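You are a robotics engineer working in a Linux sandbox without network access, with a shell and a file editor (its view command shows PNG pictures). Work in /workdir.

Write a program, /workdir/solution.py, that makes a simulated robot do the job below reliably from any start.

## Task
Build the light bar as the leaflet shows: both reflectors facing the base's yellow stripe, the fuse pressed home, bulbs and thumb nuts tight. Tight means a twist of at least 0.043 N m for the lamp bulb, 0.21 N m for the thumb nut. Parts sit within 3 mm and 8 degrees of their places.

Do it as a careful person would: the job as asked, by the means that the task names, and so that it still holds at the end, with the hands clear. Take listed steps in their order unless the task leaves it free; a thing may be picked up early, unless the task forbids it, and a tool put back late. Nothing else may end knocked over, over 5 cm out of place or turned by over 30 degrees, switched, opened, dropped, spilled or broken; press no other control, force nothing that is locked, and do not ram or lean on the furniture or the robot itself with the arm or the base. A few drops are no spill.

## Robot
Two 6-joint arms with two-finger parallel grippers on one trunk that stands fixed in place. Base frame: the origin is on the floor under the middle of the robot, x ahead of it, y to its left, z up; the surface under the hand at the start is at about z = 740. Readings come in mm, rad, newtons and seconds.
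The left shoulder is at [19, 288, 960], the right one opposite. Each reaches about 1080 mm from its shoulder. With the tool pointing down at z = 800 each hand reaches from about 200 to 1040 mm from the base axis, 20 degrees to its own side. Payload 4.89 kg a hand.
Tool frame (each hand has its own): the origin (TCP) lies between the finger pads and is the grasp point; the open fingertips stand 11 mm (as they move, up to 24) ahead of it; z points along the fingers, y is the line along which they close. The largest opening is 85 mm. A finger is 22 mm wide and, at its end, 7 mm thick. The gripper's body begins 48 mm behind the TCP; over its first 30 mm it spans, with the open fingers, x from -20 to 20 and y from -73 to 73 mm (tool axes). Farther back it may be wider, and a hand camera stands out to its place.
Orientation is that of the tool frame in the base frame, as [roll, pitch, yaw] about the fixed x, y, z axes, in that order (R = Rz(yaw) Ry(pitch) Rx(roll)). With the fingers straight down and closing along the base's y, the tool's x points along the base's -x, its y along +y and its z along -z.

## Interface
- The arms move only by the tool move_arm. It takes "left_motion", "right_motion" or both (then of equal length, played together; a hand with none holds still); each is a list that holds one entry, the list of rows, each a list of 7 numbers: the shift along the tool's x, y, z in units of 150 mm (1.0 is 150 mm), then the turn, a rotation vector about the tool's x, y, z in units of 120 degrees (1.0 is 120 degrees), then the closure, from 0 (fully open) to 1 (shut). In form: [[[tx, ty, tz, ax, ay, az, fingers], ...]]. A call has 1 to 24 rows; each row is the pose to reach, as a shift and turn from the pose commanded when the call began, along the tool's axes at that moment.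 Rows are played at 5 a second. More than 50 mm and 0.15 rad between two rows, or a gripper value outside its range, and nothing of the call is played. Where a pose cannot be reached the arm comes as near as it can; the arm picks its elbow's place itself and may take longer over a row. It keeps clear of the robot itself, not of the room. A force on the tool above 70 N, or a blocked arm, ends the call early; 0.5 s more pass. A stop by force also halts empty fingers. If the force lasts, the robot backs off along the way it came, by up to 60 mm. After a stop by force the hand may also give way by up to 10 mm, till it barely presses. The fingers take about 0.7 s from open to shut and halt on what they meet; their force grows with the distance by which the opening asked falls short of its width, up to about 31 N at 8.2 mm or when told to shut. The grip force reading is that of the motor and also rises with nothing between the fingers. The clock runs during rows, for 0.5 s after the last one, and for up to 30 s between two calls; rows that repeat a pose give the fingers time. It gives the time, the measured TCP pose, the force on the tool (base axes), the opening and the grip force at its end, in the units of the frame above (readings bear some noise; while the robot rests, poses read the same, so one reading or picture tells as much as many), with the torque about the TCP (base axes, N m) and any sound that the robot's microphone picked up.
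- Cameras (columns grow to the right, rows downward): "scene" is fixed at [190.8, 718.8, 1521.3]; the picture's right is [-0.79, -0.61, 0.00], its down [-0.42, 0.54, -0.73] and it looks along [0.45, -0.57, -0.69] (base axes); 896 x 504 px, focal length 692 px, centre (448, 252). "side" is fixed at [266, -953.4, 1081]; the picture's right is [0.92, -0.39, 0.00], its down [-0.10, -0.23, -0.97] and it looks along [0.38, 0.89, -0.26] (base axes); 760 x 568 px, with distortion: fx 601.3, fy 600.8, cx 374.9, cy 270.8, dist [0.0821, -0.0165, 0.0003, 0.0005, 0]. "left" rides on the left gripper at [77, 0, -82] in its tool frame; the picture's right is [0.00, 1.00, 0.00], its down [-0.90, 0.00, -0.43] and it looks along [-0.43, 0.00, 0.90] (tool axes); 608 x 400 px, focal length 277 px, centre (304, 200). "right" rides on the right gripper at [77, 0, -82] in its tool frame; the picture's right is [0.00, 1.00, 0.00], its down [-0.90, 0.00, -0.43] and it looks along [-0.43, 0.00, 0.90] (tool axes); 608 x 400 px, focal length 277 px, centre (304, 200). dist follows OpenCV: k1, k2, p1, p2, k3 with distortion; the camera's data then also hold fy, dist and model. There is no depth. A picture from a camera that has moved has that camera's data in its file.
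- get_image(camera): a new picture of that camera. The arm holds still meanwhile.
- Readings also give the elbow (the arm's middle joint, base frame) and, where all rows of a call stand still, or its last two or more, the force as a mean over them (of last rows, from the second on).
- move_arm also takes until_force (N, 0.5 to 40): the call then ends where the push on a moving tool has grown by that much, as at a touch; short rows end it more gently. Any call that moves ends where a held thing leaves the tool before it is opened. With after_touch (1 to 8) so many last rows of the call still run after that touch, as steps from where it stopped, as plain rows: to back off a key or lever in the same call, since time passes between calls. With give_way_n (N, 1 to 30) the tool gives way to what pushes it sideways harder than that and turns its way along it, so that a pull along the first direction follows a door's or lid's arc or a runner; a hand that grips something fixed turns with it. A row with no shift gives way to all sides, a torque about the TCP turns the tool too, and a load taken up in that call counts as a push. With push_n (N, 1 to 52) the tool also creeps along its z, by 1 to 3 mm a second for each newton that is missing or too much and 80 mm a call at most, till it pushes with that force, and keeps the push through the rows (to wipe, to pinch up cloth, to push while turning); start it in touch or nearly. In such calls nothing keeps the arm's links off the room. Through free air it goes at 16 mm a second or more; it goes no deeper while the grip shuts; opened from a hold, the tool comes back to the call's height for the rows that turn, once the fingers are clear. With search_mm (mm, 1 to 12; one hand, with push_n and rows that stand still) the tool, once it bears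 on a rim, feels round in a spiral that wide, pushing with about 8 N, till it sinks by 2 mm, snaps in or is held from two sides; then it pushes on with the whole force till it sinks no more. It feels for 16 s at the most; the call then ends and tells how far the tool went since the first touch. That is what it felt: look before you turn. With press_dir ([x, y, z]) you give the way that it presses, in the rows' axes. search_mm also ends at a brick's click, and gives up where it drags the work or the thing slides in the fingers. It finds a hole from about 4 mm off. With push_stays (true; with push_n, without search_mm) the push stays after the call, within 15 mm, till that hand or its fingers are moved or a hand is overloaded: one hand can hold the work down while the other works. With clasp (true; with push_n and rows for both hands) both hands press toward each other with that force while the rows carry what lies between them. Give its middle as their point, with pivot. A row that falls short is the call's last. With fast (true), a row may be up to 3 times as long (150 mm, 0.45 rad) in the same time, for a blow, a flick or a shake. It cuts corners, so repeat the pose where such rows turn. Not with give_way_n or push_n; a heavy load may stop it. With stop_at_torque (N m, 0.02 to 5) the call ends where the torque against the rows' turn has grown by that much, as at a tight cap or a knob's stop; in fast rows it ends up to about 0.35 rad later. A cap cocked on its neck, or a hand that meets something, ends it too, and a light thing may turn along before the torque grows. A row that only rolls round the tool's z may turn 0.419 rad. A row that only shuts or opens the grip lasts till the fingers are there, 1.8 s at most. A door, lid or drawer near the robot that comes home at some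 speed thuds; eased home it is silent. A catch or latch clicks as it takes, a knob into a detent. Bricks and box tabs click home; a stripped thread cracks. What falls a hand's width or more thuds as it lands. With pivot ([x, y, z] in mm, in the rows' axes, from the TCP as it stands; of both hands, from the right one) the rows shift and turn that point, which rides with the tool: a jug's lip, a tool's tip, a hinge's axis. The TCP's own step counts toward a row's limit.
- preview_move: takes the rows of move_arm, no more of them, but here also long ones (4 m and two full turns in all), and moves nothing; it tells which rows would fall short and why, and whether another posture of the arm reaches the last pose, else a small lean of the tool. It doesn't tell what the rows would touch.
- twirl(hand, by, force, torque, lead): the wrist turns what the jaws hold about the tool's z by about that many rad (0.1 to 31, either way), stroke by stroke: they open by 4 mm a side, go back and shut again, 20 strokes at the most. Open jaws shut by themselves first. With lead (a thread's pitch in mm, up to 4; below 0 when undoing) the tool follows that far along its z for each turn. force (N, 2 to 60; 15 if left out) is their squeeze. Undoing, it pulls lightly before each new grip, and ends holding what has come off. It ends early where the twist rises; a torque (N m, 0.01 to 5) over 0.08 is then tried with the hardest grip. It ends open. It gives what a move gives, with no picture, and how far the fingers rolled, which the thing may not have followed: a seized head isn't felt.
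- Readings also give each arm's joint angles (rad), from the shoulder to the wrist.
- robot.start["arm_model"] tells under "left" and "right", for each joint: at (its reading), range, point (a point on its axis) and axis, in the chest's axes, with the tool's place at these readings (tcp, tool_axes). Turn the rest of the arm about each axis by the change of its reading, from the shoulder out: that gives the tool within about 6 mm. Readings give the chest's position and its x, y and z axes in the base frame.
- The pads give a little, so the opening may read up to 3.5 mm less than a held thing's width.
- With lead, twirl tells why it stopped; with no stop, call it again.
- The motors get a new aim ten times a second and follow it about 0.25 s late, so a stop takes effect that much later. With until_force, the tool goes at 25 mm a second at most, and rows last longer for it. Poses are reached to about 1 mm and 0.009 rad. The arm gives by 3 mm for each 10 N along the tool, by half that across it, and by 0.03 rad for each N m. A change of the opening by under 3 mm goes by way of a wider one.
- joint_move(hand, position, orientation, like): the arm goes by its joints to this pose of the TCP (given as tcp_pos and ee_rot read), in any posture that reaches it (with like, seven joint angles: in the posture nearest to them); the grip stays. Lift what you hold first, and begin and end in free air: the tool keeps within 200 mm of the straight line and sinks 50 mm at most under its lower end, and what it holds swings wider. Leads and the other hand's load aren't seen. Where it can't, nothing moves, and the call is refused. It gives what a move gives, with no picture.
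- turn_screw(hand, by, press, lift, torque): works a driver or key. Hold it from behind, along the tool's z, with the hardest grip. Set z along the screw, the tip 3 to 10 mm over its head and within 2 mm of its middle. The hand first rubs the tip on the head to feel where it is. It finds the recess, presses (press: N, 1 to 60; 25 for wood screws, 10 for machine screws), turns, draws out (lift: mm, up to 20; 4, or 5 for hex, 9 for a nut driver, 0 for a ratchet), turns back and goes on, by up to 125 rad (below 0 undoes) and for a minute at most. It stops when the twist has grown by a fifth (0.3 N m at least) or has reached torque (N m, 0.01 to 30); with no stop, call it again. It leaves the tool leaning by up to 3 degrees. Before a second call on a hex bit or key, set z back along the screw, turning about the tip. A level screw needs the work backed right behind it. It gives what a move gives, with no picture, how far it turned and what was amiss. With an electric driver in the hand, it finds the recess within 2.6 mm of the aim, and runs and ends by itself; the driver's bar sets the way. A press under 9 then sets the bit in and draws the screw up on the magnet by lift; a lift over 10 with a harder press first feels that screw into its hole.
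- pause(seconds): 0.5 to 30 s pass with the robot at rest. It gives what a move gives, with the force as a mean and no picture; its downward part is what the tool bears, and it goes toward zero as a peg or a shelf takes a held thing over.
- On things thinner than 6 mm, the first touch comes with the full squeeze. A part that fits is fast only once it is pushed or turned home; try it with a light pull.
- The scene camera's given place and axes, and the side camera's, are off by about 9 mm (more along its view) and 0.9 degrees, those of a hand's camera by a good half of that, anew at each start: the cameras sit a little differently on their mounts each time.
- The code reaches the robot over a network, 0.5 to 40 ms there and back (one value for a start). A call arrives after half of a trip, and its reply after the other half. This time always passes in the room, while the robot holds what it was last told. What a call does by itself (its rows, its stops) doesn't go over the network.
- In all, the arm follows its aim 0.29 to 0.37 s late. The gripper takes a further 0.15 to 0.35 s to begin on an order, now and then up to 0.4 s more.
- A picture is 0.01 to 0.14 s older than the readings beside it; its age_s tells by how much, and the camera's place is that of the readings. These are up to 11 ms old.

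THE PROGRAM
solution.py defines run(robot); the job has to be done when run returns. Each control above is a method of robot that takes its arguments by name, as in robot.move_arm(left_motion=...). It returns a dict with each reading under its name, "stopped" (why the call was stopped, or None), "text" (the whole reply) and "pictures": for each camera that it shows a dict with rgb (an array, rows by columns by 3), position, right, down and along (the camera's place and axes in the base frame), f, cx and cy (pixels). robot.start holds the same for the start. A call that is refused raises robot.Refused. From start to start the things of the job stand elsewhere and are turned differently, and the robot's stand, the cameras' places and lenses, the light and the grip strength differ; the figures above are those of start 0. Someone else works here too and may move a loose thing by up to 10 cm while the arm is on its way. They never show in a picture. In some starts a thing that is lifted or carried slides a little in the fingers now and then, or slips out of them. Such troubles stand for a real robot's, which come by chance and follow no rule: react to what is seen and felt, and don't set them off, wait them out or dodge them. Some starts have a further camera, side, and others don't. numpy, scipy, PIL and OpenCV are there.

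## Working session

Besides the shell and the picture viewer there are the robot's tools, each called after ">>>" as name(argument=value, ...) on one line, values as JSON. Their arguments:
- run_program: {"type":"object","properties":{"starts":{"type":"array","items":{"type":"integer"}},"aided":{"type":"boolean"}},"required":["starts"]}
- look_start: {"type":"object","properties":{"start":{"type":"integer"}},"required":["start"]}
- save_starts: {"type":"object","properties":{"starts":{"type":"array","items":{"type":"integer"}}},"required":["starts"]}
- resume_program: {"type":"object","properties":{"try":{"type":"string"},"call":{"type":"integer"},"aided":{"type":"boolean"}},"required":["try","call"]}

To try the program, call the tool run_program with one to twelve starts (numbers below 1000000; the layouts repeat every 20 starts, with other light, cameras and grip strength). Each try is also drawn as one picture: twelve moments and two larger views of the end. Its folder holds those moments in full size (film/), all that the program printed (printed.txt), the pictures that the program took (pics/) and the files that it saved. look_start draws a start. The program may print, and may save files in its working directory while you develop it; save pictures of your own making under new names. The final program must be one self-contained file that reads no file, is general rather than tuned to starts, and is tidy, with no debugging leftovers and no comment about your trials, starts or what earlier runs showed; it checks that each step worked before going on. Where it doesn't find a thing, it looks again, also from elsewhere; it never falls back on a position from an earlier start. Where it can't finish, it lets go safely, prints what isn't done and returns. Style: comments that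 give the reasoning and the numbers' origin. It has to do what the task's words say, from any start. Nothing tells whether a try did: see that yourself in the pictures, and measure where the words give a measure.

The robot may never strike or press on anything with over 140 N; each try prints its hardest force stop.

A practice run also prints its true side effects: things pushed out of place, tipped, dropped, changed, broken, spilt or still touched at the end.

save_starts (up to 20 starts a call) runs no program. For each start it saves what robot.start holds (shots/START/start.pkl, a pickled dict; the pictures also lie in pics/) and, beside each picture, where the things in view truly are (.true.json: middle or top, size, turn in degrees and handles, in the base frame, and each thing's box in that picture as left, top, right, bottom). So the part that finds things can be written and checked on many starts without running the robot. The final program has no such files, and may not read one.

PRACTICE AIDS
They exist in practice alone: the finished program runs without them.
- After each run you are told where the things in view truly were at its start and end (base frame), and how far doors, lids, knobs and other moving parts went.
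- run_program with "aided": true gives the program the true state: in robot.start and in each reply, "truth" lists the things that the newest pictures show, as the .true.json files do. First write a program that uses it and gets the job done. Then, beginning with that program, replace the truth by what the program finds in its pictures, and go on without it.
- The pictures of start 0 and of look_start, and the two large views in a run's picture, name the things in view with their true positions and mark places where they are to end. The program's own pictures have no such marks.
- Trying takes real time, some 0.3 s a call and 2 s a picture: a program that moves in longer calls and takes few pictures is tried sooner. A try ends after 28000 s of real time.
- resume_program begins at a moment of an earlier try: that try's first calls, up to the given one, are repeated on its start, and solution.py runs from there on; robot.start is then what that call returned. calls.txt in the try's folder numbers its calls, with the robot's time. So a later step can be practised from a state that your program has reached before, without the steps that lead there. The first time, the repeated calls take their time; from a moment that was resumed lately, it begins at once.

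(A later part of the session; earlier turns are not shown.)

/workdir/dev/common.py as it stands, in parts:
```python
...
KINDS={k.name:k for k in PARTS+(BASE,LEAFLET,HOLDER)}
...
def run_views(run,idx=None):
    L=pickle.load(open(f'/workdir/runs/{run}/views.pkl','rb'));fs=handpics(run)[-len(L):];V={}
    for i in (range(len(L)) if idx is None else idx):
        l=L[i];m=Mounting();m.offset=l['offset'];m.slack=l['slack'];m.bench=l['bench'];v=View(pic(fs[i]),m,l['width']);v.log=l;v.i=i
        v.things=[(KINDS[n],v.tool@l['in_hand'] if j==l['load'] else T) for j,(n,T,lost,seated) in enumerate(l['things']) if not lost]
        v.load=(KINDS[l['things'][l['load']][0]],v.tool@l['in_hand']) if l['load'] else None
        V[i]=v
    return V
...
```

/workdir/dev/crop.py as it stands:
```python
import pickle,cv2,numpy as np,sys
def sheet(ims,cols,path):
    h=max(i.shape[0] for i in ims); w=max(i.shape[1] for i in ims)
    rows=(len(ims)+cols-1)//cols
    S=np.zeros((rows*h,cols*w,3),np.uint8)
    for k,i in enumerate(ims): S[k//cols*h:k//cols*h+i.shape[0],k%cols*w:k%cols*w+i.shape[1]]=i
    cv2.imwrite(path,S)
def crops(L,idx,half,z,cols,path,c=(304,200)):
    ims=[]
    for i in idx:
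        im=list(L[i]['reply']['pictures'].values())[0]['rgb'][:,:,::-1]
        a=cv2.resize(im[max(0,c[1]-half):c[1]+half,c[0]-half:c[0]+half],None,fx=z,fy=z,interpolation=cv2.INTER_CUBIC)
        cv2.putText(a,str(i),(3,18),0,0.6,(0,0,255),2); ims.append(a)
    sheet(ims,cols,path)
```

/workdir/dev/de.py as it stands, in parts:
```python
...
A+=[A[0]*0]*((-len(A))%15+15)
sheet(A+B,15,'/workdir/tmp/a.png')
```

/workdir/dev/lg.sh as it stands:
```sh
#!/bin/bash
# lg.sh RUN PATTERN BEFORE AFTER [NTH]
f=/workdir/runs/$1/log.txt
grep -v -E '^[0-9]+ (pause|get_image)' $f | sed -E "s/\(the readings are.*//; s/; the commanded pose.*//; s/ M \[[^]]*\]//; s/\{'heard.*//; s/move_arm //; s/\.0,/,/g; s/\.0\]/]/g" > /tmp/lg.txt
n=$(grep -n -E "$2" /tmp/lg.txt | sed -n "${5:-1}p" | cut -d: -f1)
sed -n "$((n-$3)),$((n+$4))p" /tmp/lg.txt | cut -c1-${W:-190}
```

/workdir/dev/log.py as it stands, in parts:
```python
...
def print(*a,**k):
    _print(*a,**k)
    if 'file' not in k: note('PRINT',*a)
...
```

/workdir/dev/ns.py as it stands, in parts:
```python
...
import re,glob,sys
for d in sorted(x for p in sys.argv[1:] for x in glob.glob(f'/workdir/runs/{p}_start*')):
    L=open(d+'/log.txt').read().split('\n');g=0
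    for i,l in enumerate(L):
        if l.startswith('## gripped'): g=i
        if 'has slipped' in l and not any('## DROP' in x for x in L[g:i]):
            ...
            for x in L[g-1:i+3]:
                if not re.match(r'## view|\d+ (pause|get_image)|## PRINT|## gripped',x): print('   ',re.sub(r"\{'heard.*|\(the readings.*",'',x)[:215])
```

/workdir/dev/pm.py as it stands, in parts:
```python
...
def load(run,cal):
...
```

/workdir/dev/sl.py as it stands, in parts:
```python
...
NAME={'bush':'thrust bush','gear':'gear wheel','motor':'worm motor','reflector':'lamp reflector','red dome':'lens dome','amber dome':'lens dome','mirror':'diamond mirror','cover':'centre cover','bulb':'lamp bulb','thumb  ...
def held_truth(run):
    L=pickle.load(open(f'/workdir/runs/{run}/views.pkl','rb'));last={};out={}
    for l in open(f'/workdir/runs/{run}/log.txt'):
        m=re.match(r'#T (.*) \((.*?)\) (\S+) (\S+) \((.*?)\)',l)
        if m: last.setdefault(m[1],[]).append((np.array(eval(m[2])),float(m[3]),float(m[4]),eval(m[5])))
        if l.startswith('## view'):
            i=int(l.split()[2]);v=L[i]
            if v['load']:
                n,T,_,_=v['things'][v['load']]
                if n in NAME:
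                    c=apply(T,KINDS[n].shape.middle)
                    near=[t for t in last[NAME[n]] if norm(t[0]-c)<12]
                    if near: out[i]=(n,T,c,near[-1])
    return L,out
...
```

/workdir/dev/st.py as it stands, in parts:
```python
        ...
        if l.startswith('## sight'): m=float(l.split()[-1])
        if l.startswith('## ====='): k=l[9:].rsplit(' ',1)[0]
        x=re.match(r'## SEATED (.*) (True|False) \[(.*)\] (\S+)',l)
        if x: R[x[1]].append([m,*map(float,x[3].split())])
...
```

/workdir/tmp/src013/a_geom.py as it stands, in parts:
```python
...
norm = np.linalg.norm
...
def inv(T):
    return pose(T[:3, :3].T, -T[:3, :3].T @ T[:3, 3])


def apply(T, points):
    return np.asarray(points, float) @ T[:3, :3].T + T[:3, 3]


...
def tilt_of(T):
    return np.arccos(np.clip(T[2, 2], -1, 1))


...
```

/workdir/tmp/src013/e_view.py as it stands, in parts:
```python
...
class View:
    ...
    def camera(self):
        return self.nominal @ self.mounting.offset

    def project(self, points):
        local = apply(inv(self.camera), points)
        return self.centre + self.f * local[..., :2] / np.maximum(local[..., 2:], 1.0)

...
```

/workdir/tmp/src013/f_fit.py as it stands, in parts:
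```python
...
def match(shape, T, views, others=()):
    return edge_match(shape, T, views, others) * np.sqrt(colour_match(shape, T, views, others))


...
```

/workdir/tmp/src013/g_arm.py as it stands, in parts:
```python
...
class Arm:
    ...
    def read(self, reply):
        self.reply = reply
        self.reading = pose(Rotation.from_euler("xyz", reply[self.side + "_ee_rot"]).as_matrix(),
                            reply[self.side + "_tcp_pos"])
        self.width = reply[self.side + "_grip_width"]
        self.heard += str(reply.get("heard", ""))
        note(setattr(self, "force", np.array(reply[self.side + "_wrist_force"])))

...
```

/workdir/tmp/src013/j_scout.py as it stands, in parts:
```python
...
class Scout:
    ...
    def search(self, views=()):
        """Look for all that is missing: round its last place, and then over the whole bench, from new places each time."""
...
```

```bash
cd /workdir/dev; cat > dr.py <<'EOF'
# table of the falls: where the thing came to lie, and the views of the search after it
from common import *
from sl import NAME
out=[]
for d in sorted(x for p in sys.argv[1:] for x in glob.glob(f'/workdir/runs/{p}_start*')):
    run=os.path.basename(d);L=open(d+'/log.txt').read().split('\n');V=pickle.load(open(d+'/views.pkl','rb'));g=0
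    for i,l in enumerate(L):
        if l.startswith('## gripped'): g=i
        m=re.search('again: the (.*) has slipped',l)
        if m:
            k=m[1];j=next((j for j in range(i,len(L)) if L[j].startswith('## =====')),len(L)-1)
            vs=[int(x.split()[2]) for x in L[i:j] if x.startswith('## view')]
            if not vs: continue
            tr=[re.match(r'#T (.*) \((.*?)\) (\S+) (\S+) \((.*?)\)',x) for x in L[g:j] if x.startswith('#T '+NAME.get(k,'?'))]
            v=V[vs[0]];B=v['things'][0][1]
            t=(np.array(eval(tr[-1][2])),float(tr[-1][3]),float(tr[-1][4]),eval(tr[-1][5])) if tr else None
            after=V[min(vs[-1]+1,len(V)-1)]['things'];n=[q for q,x in enumerate(v['things']) if x[0]==k and x[2]][-1]
            nxt=next((x[9:60] if 'PRINT' in x else 'ok' for x in L[j:] if x.startswith(('## PRINT','## SEATED'))),'')
            found=None if after[n][2] else after[n][1]
            out.append(dict(run=run,kind=k,n=n,views=vs[:5],truth=t,found=found))
            p=apply(inv(B),t[0]) if t else np.zeros(3)
            plain=t and t[2]<3 and t[3][0]<742 and nxt=='ok'
            if not plain: print(len(out)-1,run[-3:],k,vs[0],p.round().astype(int),'tilt',t and int(t[2]),'z',t and [int(z-740) for z in t[3]],'| found',None if found is None else (apply(inv(B)@found,KINDS[k].shape.middle).round().astype(int).tolist(),round(np.degrees(tilt_of(found)))),nxt.replace('Trying again: the ',''))
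print(len(out));pickle.dump(out,open('/workdir/tmp/falls.pkl','wb'))
EOF
python dr.py 013; grep -h -o "out of reach, approached.*" ../runs/013*/log.txt | cut -c1-200 | sort | uniq -c | sort -rn | head -5
```

```text
2 100 gear 59 [0 0 0] tilt None z None | found ([377, -224, 9], 0) ok
3 100 bulb 80 [-158  -36   23] tilt 90 z [13, 34] | found ([-158, -37, 24], 90) ok
5 100 mirror 116 [-50 -23  40] tilt 74 z [14, 67] | found None GIVEN UP mirror LookupError('the mirror is nowhere 
6 100 cover 191 [-179 -553 -666] tilt 90 z [-694, -638] | found None GIVEN UP cover LookupError('the cover is nowhere to
8 101 bush 40 [-41 -40  25] tilt 24 z [12, 38] | found ([-39, -42, 19], 0) bush could not be reached: the fi
11 101 bulb 90 [ 447 -104   10] tilt 90 z [-4, 23] | found ([448, -105, 10], 90) ok
13 101 reflector 130 [-268 -210    8] tilt 110 z [-19, 34] | found ([-268, -210, 8], 110) ok
14 101 red dome 160 [-175   23   73] tilt 16 z [0, 145] | found None GIVEN UP red dome LookupError('the red dome is nowh
17 102 motor 58 [153 -38  24] tilt 179 z [14, 34] | found ([154, -38, 24], 0) ok
19 102 bulb 84 [-68  86   9] tilt 90 z [-2, 21] | found None bulb lies where neither hand can 
20 102 fuse 130 [0 0 0] tilt None z None | found ([-209, -135, 4], 90) ok
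21 102 red dome 149 [-125   36   64] tilt 9 z [0, 128] | found None GIVEN UP red dome LookupError('the red dome is nowh
22 102 amber dome 274 [95  3 75] tilt 0 z [21, 129] | found ([97, 3, 75], 0) amber dome has slipped out of the
23 102 amber dome 285 [-226  -75   66] tilt 90 z [0, 132] | found None GIVEN UP amber dome LookupError('the amber dome is 
24 102 cover 398 [236 -24  57] tilt 6 z [0, 114] | found ([237, -24, 56], 6) ok
25 102 thumb nut 414 [0 0 0] tilt None z None | found ([226, 64, 8], 0) ok
28 103 bulb 84 [-317 -230   10] tilt 90 z [-1, 20] | found ([-317, -229, 10], 90) ok
29 103 reflector 103 [126 -86  14] tilt 124 z [-17, 45] | found None GIVEN UP reflector LookupError('the reflector is no
30 103 thumb nut 338 [0 0 0] tilt None z None | found ([431, -221, 8], 0) ok
32 104 bush 40 [ -3 -97   5] tilt 0 z [0, 10] | found ([-3, -97, 5], 0) bush is not between the fingers.
34 104 motor 68 [199   0  17] tilt 166 z [0, 35] | found ([199, -1, 14], 10) ok
35 104 bulb 82 [-261 -185   10] tilt 90 z [-3, 22] | found ([-260, -185, 10], 90) ok
36 104 reflector 100 [163 -22  44] tilt 84 z [14, 74] | found ([164, -22, 44], 84) ok
37 104 mirror 163 [  -4 -100   13] tilt 90 z [0, 26] | found None mirror lies where neither hand ca
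39 104 amber dome 217 [160  56  68] tilt 9 z [0, 137] | found None GIVEN UP amber dome LookupError('the amber dome is 
40 104 cover 275 [391  -1  50] tilt 0 z [0, 100] | found ([391, -2, 50], 0) cover has shifted in the fingers.
41 104 thumb nut 445 [0 0 0] tilt None z None | found None thumb nut lies where neither hand
44 105 gear 50 [-277  -11    9] tilt 163 z [-8, 26] | found ([-277, -9, 16], 16) bulb has been moved.
45 105 gear 164 [-131   23   39] tilt 43 z [6, 73] | found None GIVEN UP gear LookupError('the gear is nowhere to b
47 105 bulb 252 [-162  -91    9] tilt 90 z [-3, 22] | found None bulb lies where neither hand can 
48 105 fuse 332 [0 0 0] tilt None z None | found None fuse lies where neither hand can 
51 105 thumb nut 440 [ 25 -47 119] tilt 0 z [111, 127] | found ([25, -47, 118], 2) ok
52 112 gear 38 [-158 -103    9] tilt 0 z [0, 18] | found ([-159, -103, 9], 0) fuse has been moved.
53 112 motor 58 [ 96 101  12] tilt 90 z [0, 24] | found ([95, 100, 12], 90) ok
54 112 reflector 86 [218  38  22] tilt 98 z [-8, 53] | found None reflector has slipped out of the 
55 112 reflector 140 [-262 -172   17] tilt 90 z [0, 34] | found ([-271, -173, 17], 90) ok
56 112 red dome 330 [-159  -18   74] tilt 15 z [0, 147] | found None GIVEN UP red dome LookupError('the red dome is nowh
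57 113 bush 30 [ 101 -126    5] tilt 0 z [0, 10] | found ([100, -125, 5], 0) bush is not where it was.
58 113 motor 58 [-59  25  40] tilt 64 z [18, 61] | found None motor has slipped out of the fing
59 113 motor 114 [ 163 -117    9] tilt 0 z [0, 19] | found ([162, -116, 10], 0) motor does not go into its place.
60 113 bulb 469 [-389 -206   10] tilt 90 z [-2, 21] | found ([-391, -206, 10], 90) bulb did not run down its thread.
61 113 reflector 490 [-200   93    8] tilt 110 z [-19, 34] | found ([-201, 93, 8], 110) ok
62 113 reflector 506 [547 -89  17] tilt 90 z [-1, 35] | found ([546, -86, 8], 110) ok
63 113 fuse 585 [0 0 0] tilt None z None | found ([65, 117, 5], 90) ok
64 113 mirror 598 [-119 -175   24] tilt 94 z [3, 45] | found None GIVEN UP mirror LookupError('the mirror is nowhere 
67 114 bush 40 [-27 -14  19] tilt 180 z [14, 24] | found ([-26, -13, 19], 0) ok
68 114 motor 65 [-207   24   33] tilt 90 z [0, 67] | found None GIVEN UP motor LookupError('the motor is nowhere to
69 114 bulb 119 [104   2  67] tilt 0 z [43, 91] | found None bulb does not go into its place.
70 114 reflector 553 [195 -55  15] tilt 103 z [-12, 43] | found None reflector lies where neither hand
71 114 amber dome 611 [89  8 71] tilt 3 z [14, 129] | found ([90, 7, 72], 3) amber dome does not go into its p
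72 114 cover 723 [-165 -813 -666] tilt 90 z [-694, -638] | found None GIVEN UP cover LookupError('the cover is nowhere to
73 114 thumb nut 840 [0 0 0] tilt None z None | found ([55, -113, 8], 0) ok
74 115 bush 30 [-120   23   19] tilt 0 z [14, 24] | found ([-119, 23, 19], 0) ok
76 115 motor 61 [124  25  40] tilt 33 z [14, 66] | found None ok
77 115 bulb 175 [118  54  26] tilt 75 z [8, 44] | found ([118, 54, 26], 75) bulb could not be reached: the fi
78 115 fuse 271 [0 0 0] tilt None z None | found ([-29, 119, 4], 90) ok
79 115 mirror 284 [137 -62  33] tilt 99 z [14, 52] | found ([138, -61, 32], 99) ok
82 116 motor 57 [161 -24  26] tilt 90 z [14, 38] | found ([160, -24, 26], 90) ok
84 116 bulb 87 [ -59 -108   10] tilt 90 z [-2, 21] | found ([-60, -109, 10], 90) ok
85 116 reflector 104 [359 -88 118] tilt 0 z [88, 148] | found None ok
86 116 fuse 216 [0 0 0] tilt None z None | found ([-166, -106, 4], 90) ok
87 116 mirror 228 [ 1 -1 49] tilt 0 z [14, 84] | found ([0, 0, 49], 0) ok
88 116 thumb nut 303 [0 0 0] tilt None z None | found ([-63, -20, 116], 0) ok
91 117 motor 64 [ 141 -271 -731] tilt 0 z [-740, -721] | found None GIVEN UP motor LookupError('the motor is nowhere to
92 117 bulb 118 [ 179 -165   10] tilt 90 z [-4, 23] | found ([178, -164, 10], 90) ok
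93 117 reflector 135 [-392 -153    8] tilt 110 z [-19, 34] | found ([-392, -153, 8], 110) right arm refused a move (row 1 s
94
     71 out of reach, approached as far as the arm can: row 3 (row 3: the arm would meet the robot's body; short by 19.0 mm and 0.07 rad) {'right hand out of reach, approached as far as the arm can': "row 3 (
     70 out of reach, approached as far as the arm can: row 3 (row 3: the arm would meet the robot's body; short by 20.0 mm and 0.07 rad) {'right hand out of reach, approached as far as the arm can': "row 3 (
     19 out of reach, approached as far as the arm can: row 3 (row 3: the arm would meet the robot's body; short by 18.0 mm and 0.07 rad) {'right hand out of reach, approached as far as the arm can': "row 3 (
     14 out of reach, approached as far as the arm can: row 3 (row 3: the arm would meet the robot's body; short by 21.0 mm and 0.07 rad) {'right hand out of reach, approached as far as the arm can': "row 3 (
      4 out of reach, approached as far as the arm can: row 3 (row 3: the arm would meet the robot's body; short by 22.0 mm and 0.07 rad) {'right hand out of reach, approached as far as the arm can': "row 3 (
```

```bash
cd /workdir/runs; L=../dev/lg.sh; export W=150; $L 013_start103 "thumb nut does not seem" 7 0; $L 013_start103 "finds thumb nut" 0 1 3; echo; $L 013_start103 "red dome does not seem" 5 0; echo; $L 013_start104 "red dome does not seem" 4 0; echo; grep -h "finds fuse" 013_start103/log.txt 013_start112/log.txt | cut -c1-100; echo; $L 013_start100 "gear is not where" 4 0; echo; $L 013_start104 "bush is not between" 9 0; echo; $L 013_start113 "bush is not where" 4 0; echo; $L 013_start104 "cover has shifted" 7 0; echo;  $L 013_start114 "nut is not where" 4 0
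```

```text
1690 right 9  t=3635.5 [761.1, -95.9, 927] [3.128, -0.002, -2.819] F [-0.1, -0.3, -0.9] w 39.2 0.0   
## view 352
## studs [ 0.05 -0.03  0.  ] -0.0 0.42
## sight thumb nut [-0.68 -0.31 -0.  ] 1.04 0.26
## SEATED thumb nut False [0. 0. 0.] 120.0
1694 right 2  t=3639.2 [761.1, -95.9, 927] [3.128, -0.002, -2.819] F [0.7, -0.5, 0.3] w 39.2 0.1   
1695 right 8  t=3641.5 [761.7, -95.3, 971.8] [3.128, -0.002, -2.819] F [0.9, -0.7, -0.2] w 39.2 0.1   
## PRINT Trying again: the thumb nut does not seem to sit in its place.
## finds thumb nut [([762, -96, 851], 0, 0.37), ([772, -97, 861], 90, 0.19), ([688, -209, 746], 43, 0.19), ([682, -205, 756], 180, 0.16), ([725, -229,
1713 right 22  t=3680.4 [758.4, -95.5, 1007.2] [3.122, -0.164, -3.004] F [0.4, -0.2, -0.1] w 85.5 0.0   

## sight base [-0.13  0.31  0.  ] -0.01 0.5
## sight motor [-0.35 -0.8   0.  ] 0.98 0.46
## CHECKED motor True [ 0.81 -0.3   0.  ] 1.0
## sight red dome [ 0.09 -1.53  0.  ] -179.47 0.28
## CHECKED red dome True [-1.53 -0.17  0.  ] -179.5
## PRINT Trying again: the red dome does not seem to sit in its place.

## view 681
## sight base [-0.04  0.06  0.  ] -0.09 0.25
## sight red dome [ 0.29 -1.06 -0.  ] -179.67 0.11
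## CHECKED red dome False [0. 0. 0.] 0.0
## PRINT Trying again: the red dome does not seem to sit in its place.

## finds fuse [([828.0, -364.0, 756.0], 115, 0.55), ([829.0, -364.0, 753.0], 108, 0.52), ([795.0, -3
## finds fuse [([818.0, -364.0, 744.0], 90, 0.66), ([818.0, -364.0, 744.0], 88, 0.6), ([818.0, -364.
## finds fuse [([635.0, 143.0, 745.0], 90, 0.76), ([635.0, 143.0, 745.0], 90, 0.71), ([635.0, 143.0,
## finds fuse [([598.0, 114.0, 748.0], 90, 0.61), ([598.0, 114.0, 747.0], 89, 0.61), ([598.0, 114.0,

#T gear wheel (534, 214, 749.0) -33.0 0 (740, 758.0)
208 left 2  t=383.2 [591.4, 219.4, 808.9] [-3.134, 0, 1.791] F [0.1, -0.3, -0.6] w 85.1 0.1   
## view 48
## sight gear [-1.74 -0.3  -0.  ] 16.88 0.0
## PRINT Trying again: the gear is not where it was.

187 left 2  t=369.9 [699.9, -13.1, 816.5] [3.136, 0.176, 2.88] F [0.2, 0.5, -0.4] w 49.3 0.2   
188 left 7  t=372.0 [699.3, -12.1, 794.5] [-3.138, 0.171, 2.89] F [0.1, -0.2, -0.8] w 49.3 0.2   
#T thrust bush (697, 46, 745.0) -166.0 0 (740, 750.0)
189 left 2 {'until_force': 4} t=373.8 [698.4, -12.3, 767] [3.138, 0.176, 2.898] F [-0.2, -0.1, 0.5] w 49.3 0.0   
190 left 2  t=374.8 [697.6, -12.8, 766.1] [3.14, 0.164, 2.89] F [-0.5, -0.8, -0.6] w 49.3 0.1   
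191 left 2  t=376.7 [697.6, -12.8, 766.1] [3.14, 0.164, 2.89] F [-0.4, -0.4, -0.1] w 0.0 28.6   
## gripped 0.0 32.6
193 left 2  t=379.9 [697.6, -12.8, 766.1] [3.14, 0.164, 2.89] F [-0.3, 0.4, 0.8] w 48.3 0.0   
194 left 18  t=384.2 [697.5, -13.9, 901.2] [3.14, 0.164, 2.89] F [0, 0.3, -0.5] w 48.3 0.0   
## PRINT Trying again: the bush is not between the fingers.

#T thrust bush (593, -183, 745.0) 9.0 0 (740, 750.0)
#T thrust bush (584, -184, 745.0) 9.0 0 (740, 750.0)
## view 35
## sight bush [ 2.18 -0.29  0.  ] -1.36 0.0
## PRINT Trying again: the bush is not where it was.

#T centre cover (619, 253, 797.0) -135.0 27 (740, 855.0)
1262 right 2  t=2683.3 [636.3, 270.1, 861.3] [3.141, 0, -2.358] F [0.6, -0.2, 0.5] w 26.3 0.0   
#T centre cover (623, 257, 797.0) -135.0 31 (740, 855.0)
1263 right 8  t=2685.6 [631.8, 265.5, 905.6] [-3.14, 0, -2.358] F [0.7, -0.2, 0.2] w 26.3 0.0   
#T centre cover (640, 273, 768.0) -135.0 90 (740, 796.0)
## view 288
## sight cover [ 0.22 -0.94 -0.  ] 0.76 0.04
## PRINT Trying again: the cover has shifted in the fingers.

## studs [0.24 0.1  0.  ] -0.01 0.16
2927 left 13  t=5681.6 [645.4, 38.5, 822.3] [3.138, -0.005, 2.681] F [-0.7, 0.5, 0.7] w 85.2 0.0   
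## view 776
## sight thumb nut [-0.68 -0.37 -0.  ] 0.81 0.0
## PRINT Trying again: the thumb nut is not where it was.
```

```bash
cd /workdir/dev; cat > fv.py <<'EOF'
# fv.py size idx... : crops of the search views round the true place of a fallen thing
from common import *
Fs=pickle.load(open('/workdir/tmp/falls.pkl','rb'));ims=[];S=int(sys.argv[1])
for n in map(int,sys.argv[2:]):
    f=Fs[n];V=run_views(f['run'],f['views']);K=KINDS[f['kind']];row=[]
    for v in V.values():
        c=v.project(f['truth'][0]);r=1.25*K.shape.radius*v.f/norm(v.camera[:3,3]-f['truth'][0]);z=S/2/r
        im=cv2.warpAffine(v.rgb[:,:,::-1],np.array([[z,0,S/2-z*c[0]],[0,z,S/2-z*c[1]]]),(S,S),flags=cv2.INTER_CUBIC);cv2.putText(im,str(n),(3,14),0,.5,(0,255,255),1);row.append(im)
    ims+=(row+[row[0]*0]*5)[:5]
sheet(ims,10,'/workdir/tmp/a.png')
EOF
python fv.py 150 14 21 23 39 56 5 64 29 58 68 76 17 59 45
```

```text
(no output)
```

View /workdir/tmp/a.png

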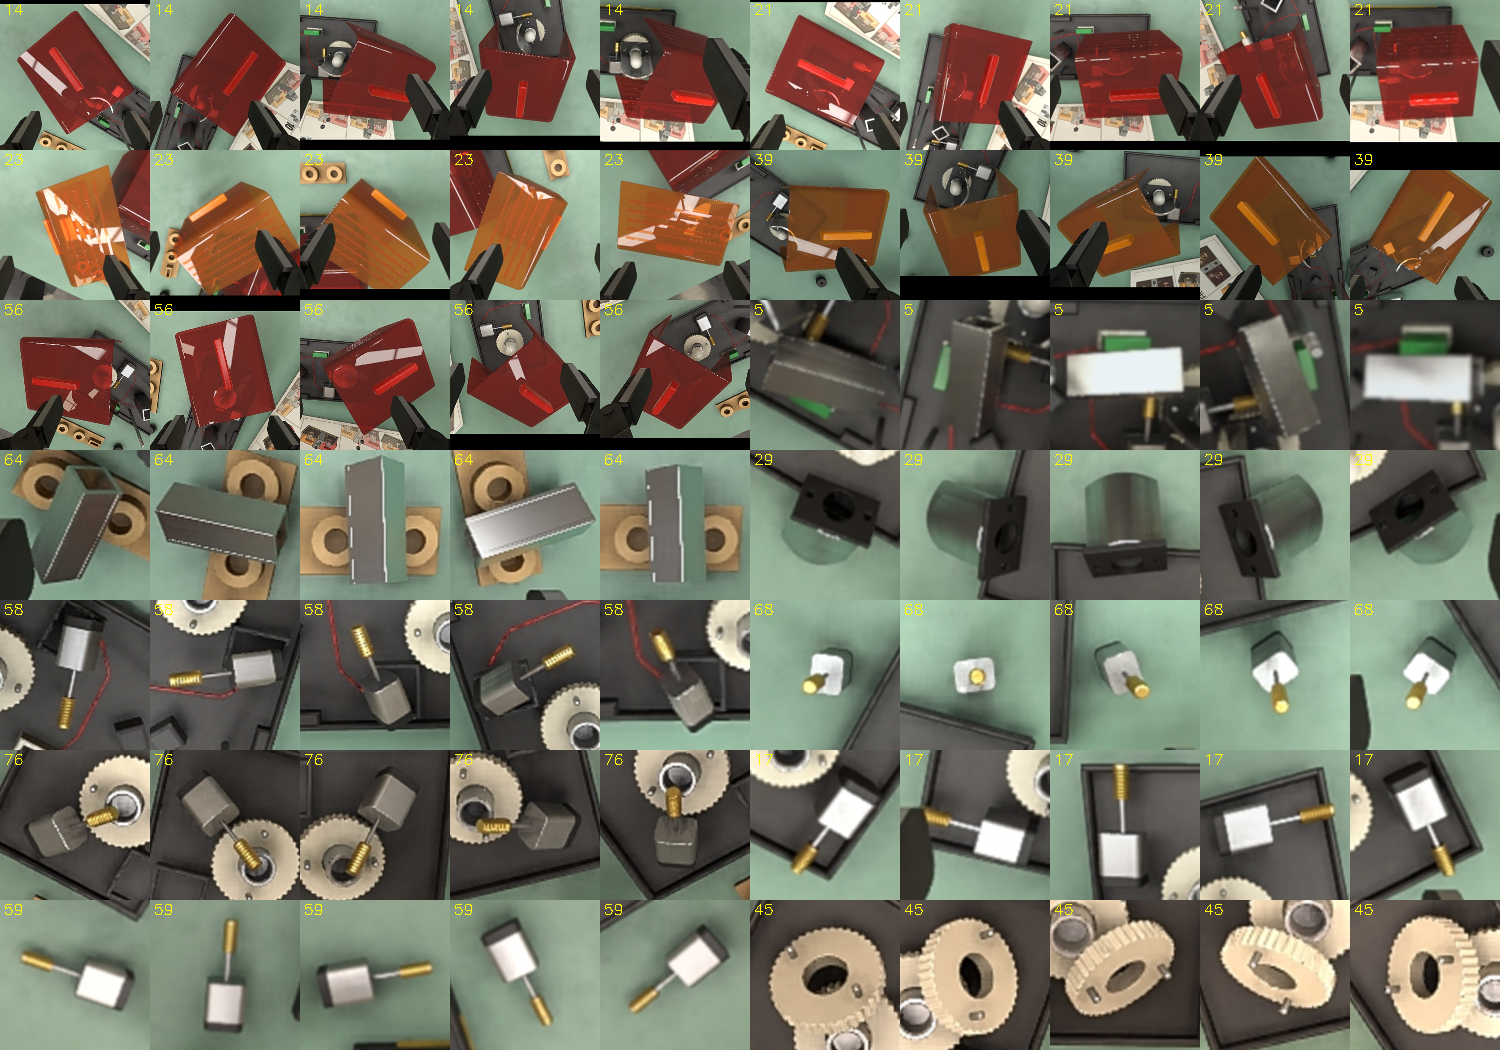

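```bash
cd /workdir; ls; ls dev src 2>/dev/null; wc -l src/*.py dev/src/*.py 2>/dev/null
```

```text
dev
pics
runs
shots
solution.py
src
start0
tmp
dev:
ba.py
ba2.py
build.py
c1.py
c2.py
c3.py
cal.pkl
common.py
crop.py
d1.py
d2.py
de.py
dr.py
e1.py
e2.py
e3.py
e4.py
e5.py
ed.py
ex.py
fv.py
h1.py
h2.py
k1.py
l1.py
lg.sh
log.py
m1.py
m2.py
m3.py
m4.py
mock.py
mv.py
ns.py
p_base.pkl
pm.py
sh.py
sl.py
st.py
sv.py
t1.py
t10.py
t2.py
t3.py
t4.py
t5.py
t6.py
t7.py
t8.py
t9.py
tri.py
w1.py
w2.py
x1.py
x2.py
xlib.py

src:
a_geom.py
b_shape.py
c_hand.py
d_parts.py
e_view.py
f_fit.py
g_arm.py
h_world.py
i_plan.py
j_scout.py
k_handler.py
l_fitter.py
   84 src/a_geom.py
  143 src/b_shape.py
   52 src/c_hand.py
  161 src/d_parts.py
  171 src/e_view.py
  282 src/f_fit.py
  188 src/g_arm.py
  129 src/h_world.py
  197 src/i_plan.py
  161 src/j_scout.py
  195 src/k_handler.py
  206 src/l_fitter.py
 1969 total
```

```bash
cd /workdir/src; cat a_geom.py b_shape.py c_hand.py d_parts.py
```

```text
import itertools
import re
from collections import namedtuple
from contextlib import suppress
from functools import cache, cached_property

import cv2
import numpy as np
from scipy.spatial.transform import Rotation

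# ---------------------------------------------------------------------------
# Poses: 4 x 4 matrices, in mm and rad
# ---------------------------------------------------------------------------

deg = np.radians
norm = np.linalg.norm
EYE = np.eye(4)


def unit(v):
    return v / np.maximum(norm(v, axis=-1, keepdims=True), 1e-9)


def cross(a, b):
    """Of two single vectors; many times faster than numpy's."""
    return np.array([a[1] * b[2] - a[2] * b[1], a[2] * b[0] - a[0] * b[2], a[0] * b[1] - a[1] * b[0]])


def pose(rot=None, at=(0, 0, 0)):
    T = np.eye(4)
    if rot is not None:
        T[:3, :3] = rot
    T[:3, 3] = at
    return T


def shift(x=0.0, y=0.0, z=0.0):
    return pose(at=(x, y, z))


def turn(x=0.0, y=0.0, z=0.0):
    """The pose that turns by the rotation vector (x, y, z)."""
    return pose(cv2.Rodrigues(np.array([x, y, z], float))[0])


def inv(T):
    return pose(T[:3, :3].T, -T[:3, :3].T @ T[:3, 3])


def apply(T, points):
    return np.asarray(points, float) @ T[:3, :3].T + T[:3, 3]


def rotvec(T):
    return Rotation.from_matrix(T[:3, :3]).as_rotvec()


def yaw_of(T):
    return np.arctan2(T[1, 0], T[0, 0])


def tilt_of(T):
    return np.arccos(np.clip(T[2, 2], -1, 1))


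def wrap(angle, period=2 * np.pi):
    return (angle + period / 2) % period - period / 2


def about(point, T):
    """T carried out about a point instead of the origin."""
    return shift(*point) @ T @ shift(*-np.asarray(point, float))


def gap(A, B):
    """Distance and angle between two poses."""
    cosine = (np.sum(A[:3, :3] * B[:3, :3]) - 1) / 2
    return norm(A[:3, 3] - B[:3, 3]), np.arccos(np.clip(cosine, -1, 1))


def at_height(T, z):
    return shift(z=z - T[2, 3]) @ T


# ---------------------------------------------------------------------------
# Shapes: solids whose edges are sought in the pictures
# ---------------------------------------------------------------------------

# A solid is a stack of closed rings joined by quads; a hole is one taken away.
# Its weight tells how much its edges count in a fit.
Solid = namedtuple("Solid", "rings colour hole weight")


def circle(r, n=24):
    a = np.arange(n) * 2 * np.pi / n
    # The corners stand a little out, so that the outline is right on average.
    return np.c_[np.cos(a), np.sin(a)] * np.reshape(r, (-1, 1)) * (1 + (np.pi / n) ** 2 / 3)


def rect(w, h, r=0.0):
    """A rectangle about the origin, with corners rounded by r."""
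    corners = np.array([[1, 1], [-1, 1], [-1, -1], [1, -1]]) * [w / 2 - r, h / 2 - r]
    if not r:
        return corners
    a = (np.arange(4)[:, None] + np.linspace(0, 1, 5)) * np.pi / 2
    return (corners[:, None] + r * np.stack([np.cos(a), np.sin(a)], -1)).reshape(-1, 2)


def loft(sections, colour, at=EYE, hole=False, weight=1.0):
    """A solid through (outline, z) sections, from the bottom up."""
    rings = [apply(at, np.c_[outline, np.full(len(outline), z)]) for outline, z in sections]
    return Solid(np.array(rings), colour, hole, weight)


def prism(outline, z0, z1, colour, **options):
    return loft([(outline, z0), (outline, z1)], colour, **options)


def lathe(profile, colour, n=24, **options):
    return loft([(circle(r, n), z) for r, z in profile], colour, **options)


def faces(solid):
    """The triangles of a solid's wall, and those of its two caps, all turned outward."""
    here, ahead = solid.rings, np.roll(solid.rings, -1, 1)
    wall = np.concatenate([np.stack(corners, 2).reshape(-1, 3, 3) for corners in
                           ((here[:-1], ahead[:-1], ahead[1:]), (here[:-1], ahead[1:], here[1:]))])
    hub = np.broadcast_to(here.mean(1, keepdims=True), here.shape)
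    return wall, np.concatenate([np.stack([hub[0], ahead[0], here[0]], 1), np.stack([hub[-1], here[-1], ahead[-1]], 1)])


def areas(triangles):
    """Each triangle's normal, as long as its area."""
    return np.cross(triangles[:, 1] - triangles[:, 0], triangles[:, 2] - triangles[:, 0]) / 2


class Shape:
    """Points along the edges and on the skin of some solids, and the triangles that can hide them."""

    CREASE = np.cos(deg(50))  # flatter edges show only where they form the outline

    def __init__(self, solids, spacing=1.5):
        self.solids, self.colours = solids, np.array([solid.colour for solid in solids])
        edges, triangles, signs = [], [], []
        for number, solid in enumerate(solids):
            here, ahead = solid.rings, np.roll(solid.rings, -1, 1)
            sense = -1 if solid.hole else 1
            sides = sense * unit(np.cross(ahead[:-1] - here[:-1], here[1:] - here[:-1]))
            axis = unit(np.cross(here[0], ahead[0]).sum(0))
            cap = np.broadcast_to(axis, here[:1].shape)
            bands = np.concatenate([-cap, sides, cap])
            for group in ((here, ahead, bands[:-1], bands[1:]),
                          (here[:-1], here[1:], sides, np.roll(sides, 1, 1))):
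                rows = np.concatenate(group, -1).reshape(-1, 12)
                edges.append(np.c_[rows, np.tile([solid.weight, number], (len(rows), 1))])
            # Caps are fans of signed triangles: dents and holes then count against the rest.
            wall, caps = faces(solid)
            triangles += [wall, caps]
            signs += [np.ones(len(wall)), sense * np.sign(areas(caps) @ axis) * np.repeat([-1, 1], len(caps) // 2)]
        self.owner = np.repeat(np.arange(len(signs)) // 2, [len(s) for s in signs])
        self.whole = np.concatenate([np.full(len(s), s.min() > 0) for s in signs])
        self.triangles, self.signs = np.concatenate(triangles), np.concatenate(signs)

        edges = np.concatenate(edges)
        length = norm(edges[:, 3:6] - edges[:, :3], axis=1)
        counts = np.maximum(1, np.round(length / spacing)).astype(int)
        part = np.concatenate([(np.arange(n) + 0.5) / n for n in counts])[:, None]
        self.length = np.repeat(length / counts, counts)
        edges = np.repeat(edges, counts, 0)
        self.points = edges[:, :3] * (1 - part) + edges[:, 3:6] * part
        self.tangents = unit(edges[:, 3:6] - edges[:, :3])
        self.normals = edges[:, 6:9], edges[:, 9:12]
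        self.crease = np.sum(self.normals[0] * self.normals[1], 1) < self.CREASE
        self.weight, self.solid = edges[:, 12], edges[:, 13].astype(int)
        self.corners = np.concatenate([s.rings.reshape(-1, 3) for s in solids if not s.hole])
        self.middle = (self.corners.min(0) + self.corners.max(0)) / 2
        self.radius = norm(self.corners - self.middle, axis=1).max()

    @cached_property
    def skin(self):
        """Points strewn over the surface, one to 2.5 mm^2 in no order, with their normals and solids."""
        random = np.random.default_rng(0)
        normals = areas(self.triangles)
        size = norm(normals, axis=1) * self.whole
        pick = random.choice(len(size), int(size.sum() / 2.5), p=size / size.sum())
        points = np.einsum("nk,nki->ni", random.dirichlet((1, 1, 1), len(pick)), self.triangles[pick])
        normals, owner, keep = unit(normals[pick]), self.owner[pick], np.ones(len(pick), bool)
        for number, solid in enumerate(self.solids):
            if solid.hole:  # a hole runs along z through the solids that are listed before it
                normals[owner == number] *= -1
                ring = solid.rings[-1, :, :2]
                inward = (np.roll(ring, -1, 0) - ring)[:, ::-1] * [-1, 1]
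                keep &= (owner >= number) | np.any(points[:, :2] @ inward.T < np.sum(ring * inward, 1), 1)
        return points[keep], normals[keep], owner[keep]

    @cached_property
    def cloud(self):
        return np.concatenate([self.points, self.skin[0]])

    def facing(self, eye):
        """The edge points that would show from an eye if nothing stood before them."""
        first, second = (np.sum(n * (eye - self.points), 1) > 0 for n in self.normals)
        return np.flatnonzero(((first != second) | (self.crease & first)) & (self.weight > 0))

    def hides(self, eye, points):
        """Which points lie behind this shape, seen from an eye; all in the shape's frame."""
        hidden = np.zeros(len(points), bool)
        rays = points - eye
        reach = norm(rays, axis=1)
        rays = rays / reach[:, None]
        centre = self.middle - eye
        near = np.flatnonzero((centre @ centre - (rays @ centre) ** 2 < self.radius ** 2)
                              & (reach > norm(centre) - self.radius))
        if not len(near):
            return hidden
        a, b, c = (self.triangles - eye).transpose(1, 0, 2)
        walls = np.cross([a, b, c], [b, c, a])
        volume = np.sum(a * walls[1], 1)
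        walls = (walls * np.sign(volume)[:, None]).transpose(0, 2, 1)
        for chunk in np.array_split(near, len(near) // 100 + 1):
            u, v, w = rays[chunk] @ walls
            # A face must stand 0.4 mm before a point, so that no edge hides itself.
            hits = (u > 0) & (v > 0) & (w > 0) & (abs(volume) < (u + v + w) * (reach[chunk, None] - 0.4))
            hidden[chunk] = hits @ self.signs > 0.5
        return hidden


# ---------------------------------------------------------------------------
# The hand's build, in the tool frame (data sheet, and measured in pictures)
# ---------------------------------------------------------------------------

OPEN = 85.0
DOWN = pose(np.diag([-1.0, 1, -1]))
# The hand camera's nominal mount; its axes are the picture's right, down and along.
MOUNT = pose(Rotation.from_matrix([[0, -0.9032, -0.4293], [1, 0, 0], [0, -0.4293, 0.9032]]).as_matrix(), (77, 0, -82))


def tool_pose(at, yaw=0.0, lean=0.0, sway=0.0):
    """The tool pointing down; lean tips the fingers away from the camera's side, sway across."""
    return shift(*at) @ turn(z=yaw) @ turn(y=-lean) @ turn(x=sway) @ DOWN


def tip_of(width):
    """How far the fingertips stand ahead of the TCP: they swing on links 57 mm long."""
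    return 24.2 - 57.15 * (1 - np.sqrt(1 - (width / 114.3 - 0.094) ** 2))


def block(x, y, z):
    """A box between the given limits."""
    return prism(rect(np.ptp(x), np.ptp(y)) + [np.mean(x), np.mean(y)], *z, "black")


def finger_solids(width):
    """For each finger: its pad, its shank, its knuckle and the links behind that."""
    tip, face = tip_of(width), width / 2
    solids = []
    for side in (-1, 1):
        def section(x, y0, y1, z):
            return rect(2 * x, y1 - y0) + [0, side * (y0 + y1) / 2], z
        solids += [loft(sections, "black") for sections in (
            [section(11, face, face + 7, tip - 38), section(11, face, face + 7, tip)],
            [section(8, face, face + 13, tip - 38), section(8, face, face + 12, tip - 6)],
            [section(14, face, face + 31, tip - 44), section(14, face, face + 17, tip - 36)],
            [section(20, 5, 70, -92), section(20, face, 66 + width / 12, tip - 66),
             section(20, face, face + 33, tip - 44)])]
    return solids


@cache
def hand_cloud(width):
    """Points on the hand at an opening, 5 mm apart: too close for a stud to pass between."""
    solids = finger_solids(width) + [
        block((-20, 20), (-40, 40), (-80, -48)), block((-32, 32), (-42, 42), (-104, -78)),
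        prism(circle(42, 12), -190, -98, "black"),
        block((-56, -28), (-22, 22), (-122, -82)), block((30, 98), (-22, 22), (-125, -78))]
    points = Shape(solids, 3.0).cloud
    return points[np.unique(np.round(points / 5), axis=0, return_index=True)[1]]


# ---------------------------------------------------------------------------
# The parts, measured in close pictures. Each stands upright on its origin.
# The base's x runs along the bar, and its yellow stripe is on the -y side.
# ---------------------------------------------------------------------------

FLOOR, RIM, ROOF = 14.0, 19.1, 108.0  # heights of the base's floor and rim, and of the domes on it
POST_X, POST_TOP = 105.0, 49.5
STUD_Y, STUD_TOP = 40.0, 124.7
SOCKET, SOCKET_TOP = shift(-50, -42), 24.0
CRADLE_X, CRADLE_Y, CRADLE_TOP = 71.5, 42.5, 23.5
DIAGONAL, HALF = turn(z=np.pi / 4), turn(z=np.pi)
ALONG_Y = turn(x=-np.pi / 2)  # lays a solid's axis along y
ALONG_X = turn(z=np.pi / 2) @ turn(x=np.pi / 2)  # lays it along x, with its outline in y and z
BOTH = (-1, 1)


def tube(outer, inner, z0, z1, colour, **options):
    return [prism(outer, z0, z1, colour, **options), prism(inner, z0, z1, colour, hole=True, **options)]


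def hood(width, top, radius, foot=0.0):
    """An outline with two rounded shoulders."""
    return np.r_[[[width / 2, foot]], rect(width, 2 * top, radius)[:10], [[-width / 2, foot]]]


def base_solids():
    # The rim's and the cradles' rounded edges show as several lines, so they count for little.
    solids = [prism(rect(355, 143), 0, RIM, "black"),
              prism(rect(345.6, 133.6), FLOOR, RIM, "black", hole=True, weight=0.2),
              prism(rect(345, 133), 1, FLOOR, "black", weight=0),
              prism(rect(19, 19), FLOOR, 25.5, "black", at=DIAGONAL),
              *tube(rect(31, 12.8), rect(23, 4.7), FLOOR, SOCKET_TOP, "white", at=SOCKET, weight=2)]
    for side in BOTH:
        solids += tube(circle(10.4), circle(8), FLOOR, POST_TOP, "black", at=shift(side * POST_X), weight=2)
        solids += tube(rect(30.3, 36.2), rect(26.2, 32.1), FLOOR, CRADLE_TOP, "black",
                       at=shift(side * CRADLE_X, CRADLE_Y), weight=0.4)
        solids += [lathe([(2.9, FLOOR), (2.9, STUD_TOP - 2), (2, STUD_TOP)], "steel", 12, at=shift(y=side * STUD_Y)),
                   prism(rect(40.6, 8), FLOOR, RIM, "black", at=shift(y=side * 62), weight=0)]
    return solids


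def bush_solids():
    return tube(circle(16.3, 32), circle(11.5, 32), 0, 10, "gold")


def gear_solids():
    # The teeth, 28 mm out, make a ragged edge.
    return [prism(circle(27.4, 32), 0, 10, "white", weight=0.3), prism(circle(11.1), 0, 10, "white", hole=True),
            *(lathe([(1.9, 10), (1.9, 17), (1.1, 18)], "steel", 8, at=shift(side * 20.6), weight=2) for side in BOTH)]


def motor_solids():
    axis = shift(z=9.5) @ ALONG_Y
    return [prism(rect(24, 19, 4.5), 3.5, 27.5, "steel", at=axis), prism(rect(24, 19, 4.5), 27.5, 33.5, "black", at=axis),
            prism(circle(1, 8), -14.7, 3.5, "steel", at=axis, weight=0.3),
            prism(circle(3.8, 12), -33.5, -14.7, "gold", at=axis)]


def bulb_solids():
    return [prism(circle(6.5, 16), 0, 16, "gold"),
            lathe([(6.5, 16), (9.55, 20), (9.55, 40.5), (8.3, 45), (5.2, 48)], "white", 20)]


def reflector_solids():
    a = deg(np.linspace(-48, 48, 11))
    spokes = np.c_[-np.sin(a), np.cos(a)]
    shell = np.r_[35.1 * spokes, 32.5 * spokes[::-1]] - [0, 15.8]
    return [*tube(rect(54, 34) + [0, 2], circle(11.4), 0, 5, "black"),
            *(prism(circle(3, 10), 0, 5, "black", at=shift(side * 20.6), hole=True) for side in BOTH),
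            prism(shell, 5, 60, "steel")]


def fuse_solids():
    # Its edges are rounded, so it looks smaller than it is: 9 mm thick.
    return [prism(rect(28.5, 8.2), 10.1, 28.6, "green"), prism(rect(2, 9), 18, 20, "green", weight=0),
            *(prism(rect(7.8, 1.2), 0, 10.1, "steel", at=shift(side * 7)) for side in BOTH)]


def mirror_solids():
    # Its inside shows only as a dark square.
    return [*tube(rect(26, 26), rect(20.7, 20.7), 0, 70, "chrome"), prism(rect(20.6, 20.6), 1, 69, "dark", weight=0)]


def dome_solids(colour):
    """The closed end is at +x."""
    arch = np.r_[hood(131.2, 93.5, 10.8), hood(126.2, 91, 8.3)[::-1]]
    return [prism(arch, -75, 75, colour, at=ALONG_X),
            prism(hood(131.2, 93.5, 10.8), 72.5, 75.6, colour, at=ALONG_X, weight=0),
            prism(hood(10.2, 108.4, 2, 93.5), -28.5, 43.6, colour, at=ALONG_X)]


def cover_solids():
    return [prism(rect(56, 140), 85.5, 88, "steel"),
            *(prism(circle(4.5, 16), 85.5, 88, "steel", at=shift(y=side * STUD_Y), hole=True) for side in BOTH),
            *(prism(rect(56, 2.5), 0, 85.5, "steel", at=shift(y=side * 68.75)) for side in BOTH),
            prism(hood(10, 100, 2, 88), -19, 19, "steel", at=ALONG_X)]


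def nut_solids():
    # The ten lobes stand 0.6 mm out of this circle and in.
    return [*tube(circle(13.3), circle(3.4, 12), 5.7, 16, "black"), prism(circle(8, 12), 0, 5.7, "black", weight=0)]


def holder_solids():
    """The wooden stand, with a slot that takes the fuse and two cups that take bulbs."""
    return [prism(rect(140, 42.5), 0, 5, "wood"), *tube(rect(34, 15), rect(24.5, 6.3), 5, 15, "wood", at=shift(48.5)),
            *(solid for x in (0, -50) for solid in tube(circle(15.8), circle(7.6, 16), 5, 15, "wood", at=shift(x)))]


def leaflet_solids():
    """Its lower edge lies along y, and it leans back over its foot."""
    return [prism(rect(2, 420) + [1, 0], 0, 297, "white", at=shift(z=5.5) @ turn(y=deg(29.5))),
            prism(rect(200, 420) + [102, 0], 0, 4, "white", weight=0)]


class Kind:
    """A sort of part. It looks the same after 1 / fold of a turn about z; fold 0 means round."""

    def __init__(self, name, solids, count=1, fold=1, steady=(EYE,), falls=()):
        self.name, self.count, self.fold = name, count, fold
        size = max(np.ptp(solid.rings) for solid in solids)
        self.shape = Shape(solids, 1.5 if size < 80 else 3.0)
        # The ways in which it may be laid down, the best first, and all in which it may be found.
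        self.steady = [self.laid(way) for way in steady]
        self.rests = self.steady + [self.laid(way) for way in falls]

    def laid(self, T):
        """Turned by T and resting on the origin."""
        x, y, _ = apply(T, self.shape.middle)
        return shift(-x, -y, -self.bottom(T)) @ T

    def bottom(self, T):
        return apply(T, self.shape.corners)[:, 2].min()

    def top(self, T):
        return apply(T, self.shape.corners)[:, 2].max()


def tipped(*angles, axis="x"):
    return tuple(turn(**{axis: deg(angle)}) for angle in angles)


BASE = Kind("base", base_solids())
LEAFLET = Kind("leaflet", leaflet_solids())
HOLDER = Kind("holder", holder_solids())
BUSH = Kind("bush", bush_solids(), 2, 0)
GEAR = Kind("gear", gear_solids(), 2, 2)
MOTOR = Kind("motor", motor_solids(), 2, falls=tipped(90, axis="y"))
BULB = Kind("bulb", bulb_solids(), 2, 0, falls=tipped(90))
REFLECTOR = Kind("reflector", reflector_solids(), 2, falls=tipped(-90, 110) + tipped(-90, 90, axis="y"))
FUSE = Kind("fuse", fuse_solids(), 1, 2, tipped(90) + tipped(90, axis="y"), tipped(0, 115, 65, 180))
MIRROR = Kind("mirror", mirror_solids(), 1, 4, falls=tipped(90))
RED = Kind("red dome", dome_solids("red"))
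AMBER = Kind("amber dome", dome_solids("amber"))
DOMES = RED, AMBER
COVER = Kind("cover", cover_solids(), 1, 2, falls=tipped(90) + tipped(90, axis="y"))
NUT = Kind("thumb nut", nut_solids(), 2, 0, tipped(0, 90), tipped(43, 180))
PARTS = RED, AMBER, COVER, GEAR, MOTOR, REFLECTOR, MIRROR, BUSH, BULB, NUT, FUSE
STANDS = {FUSE: [shift(48.5, 0, 5)], BULB: [shift(0, 0, 5), shift(-50, 0, 5)]}  # in the holder's frame
```

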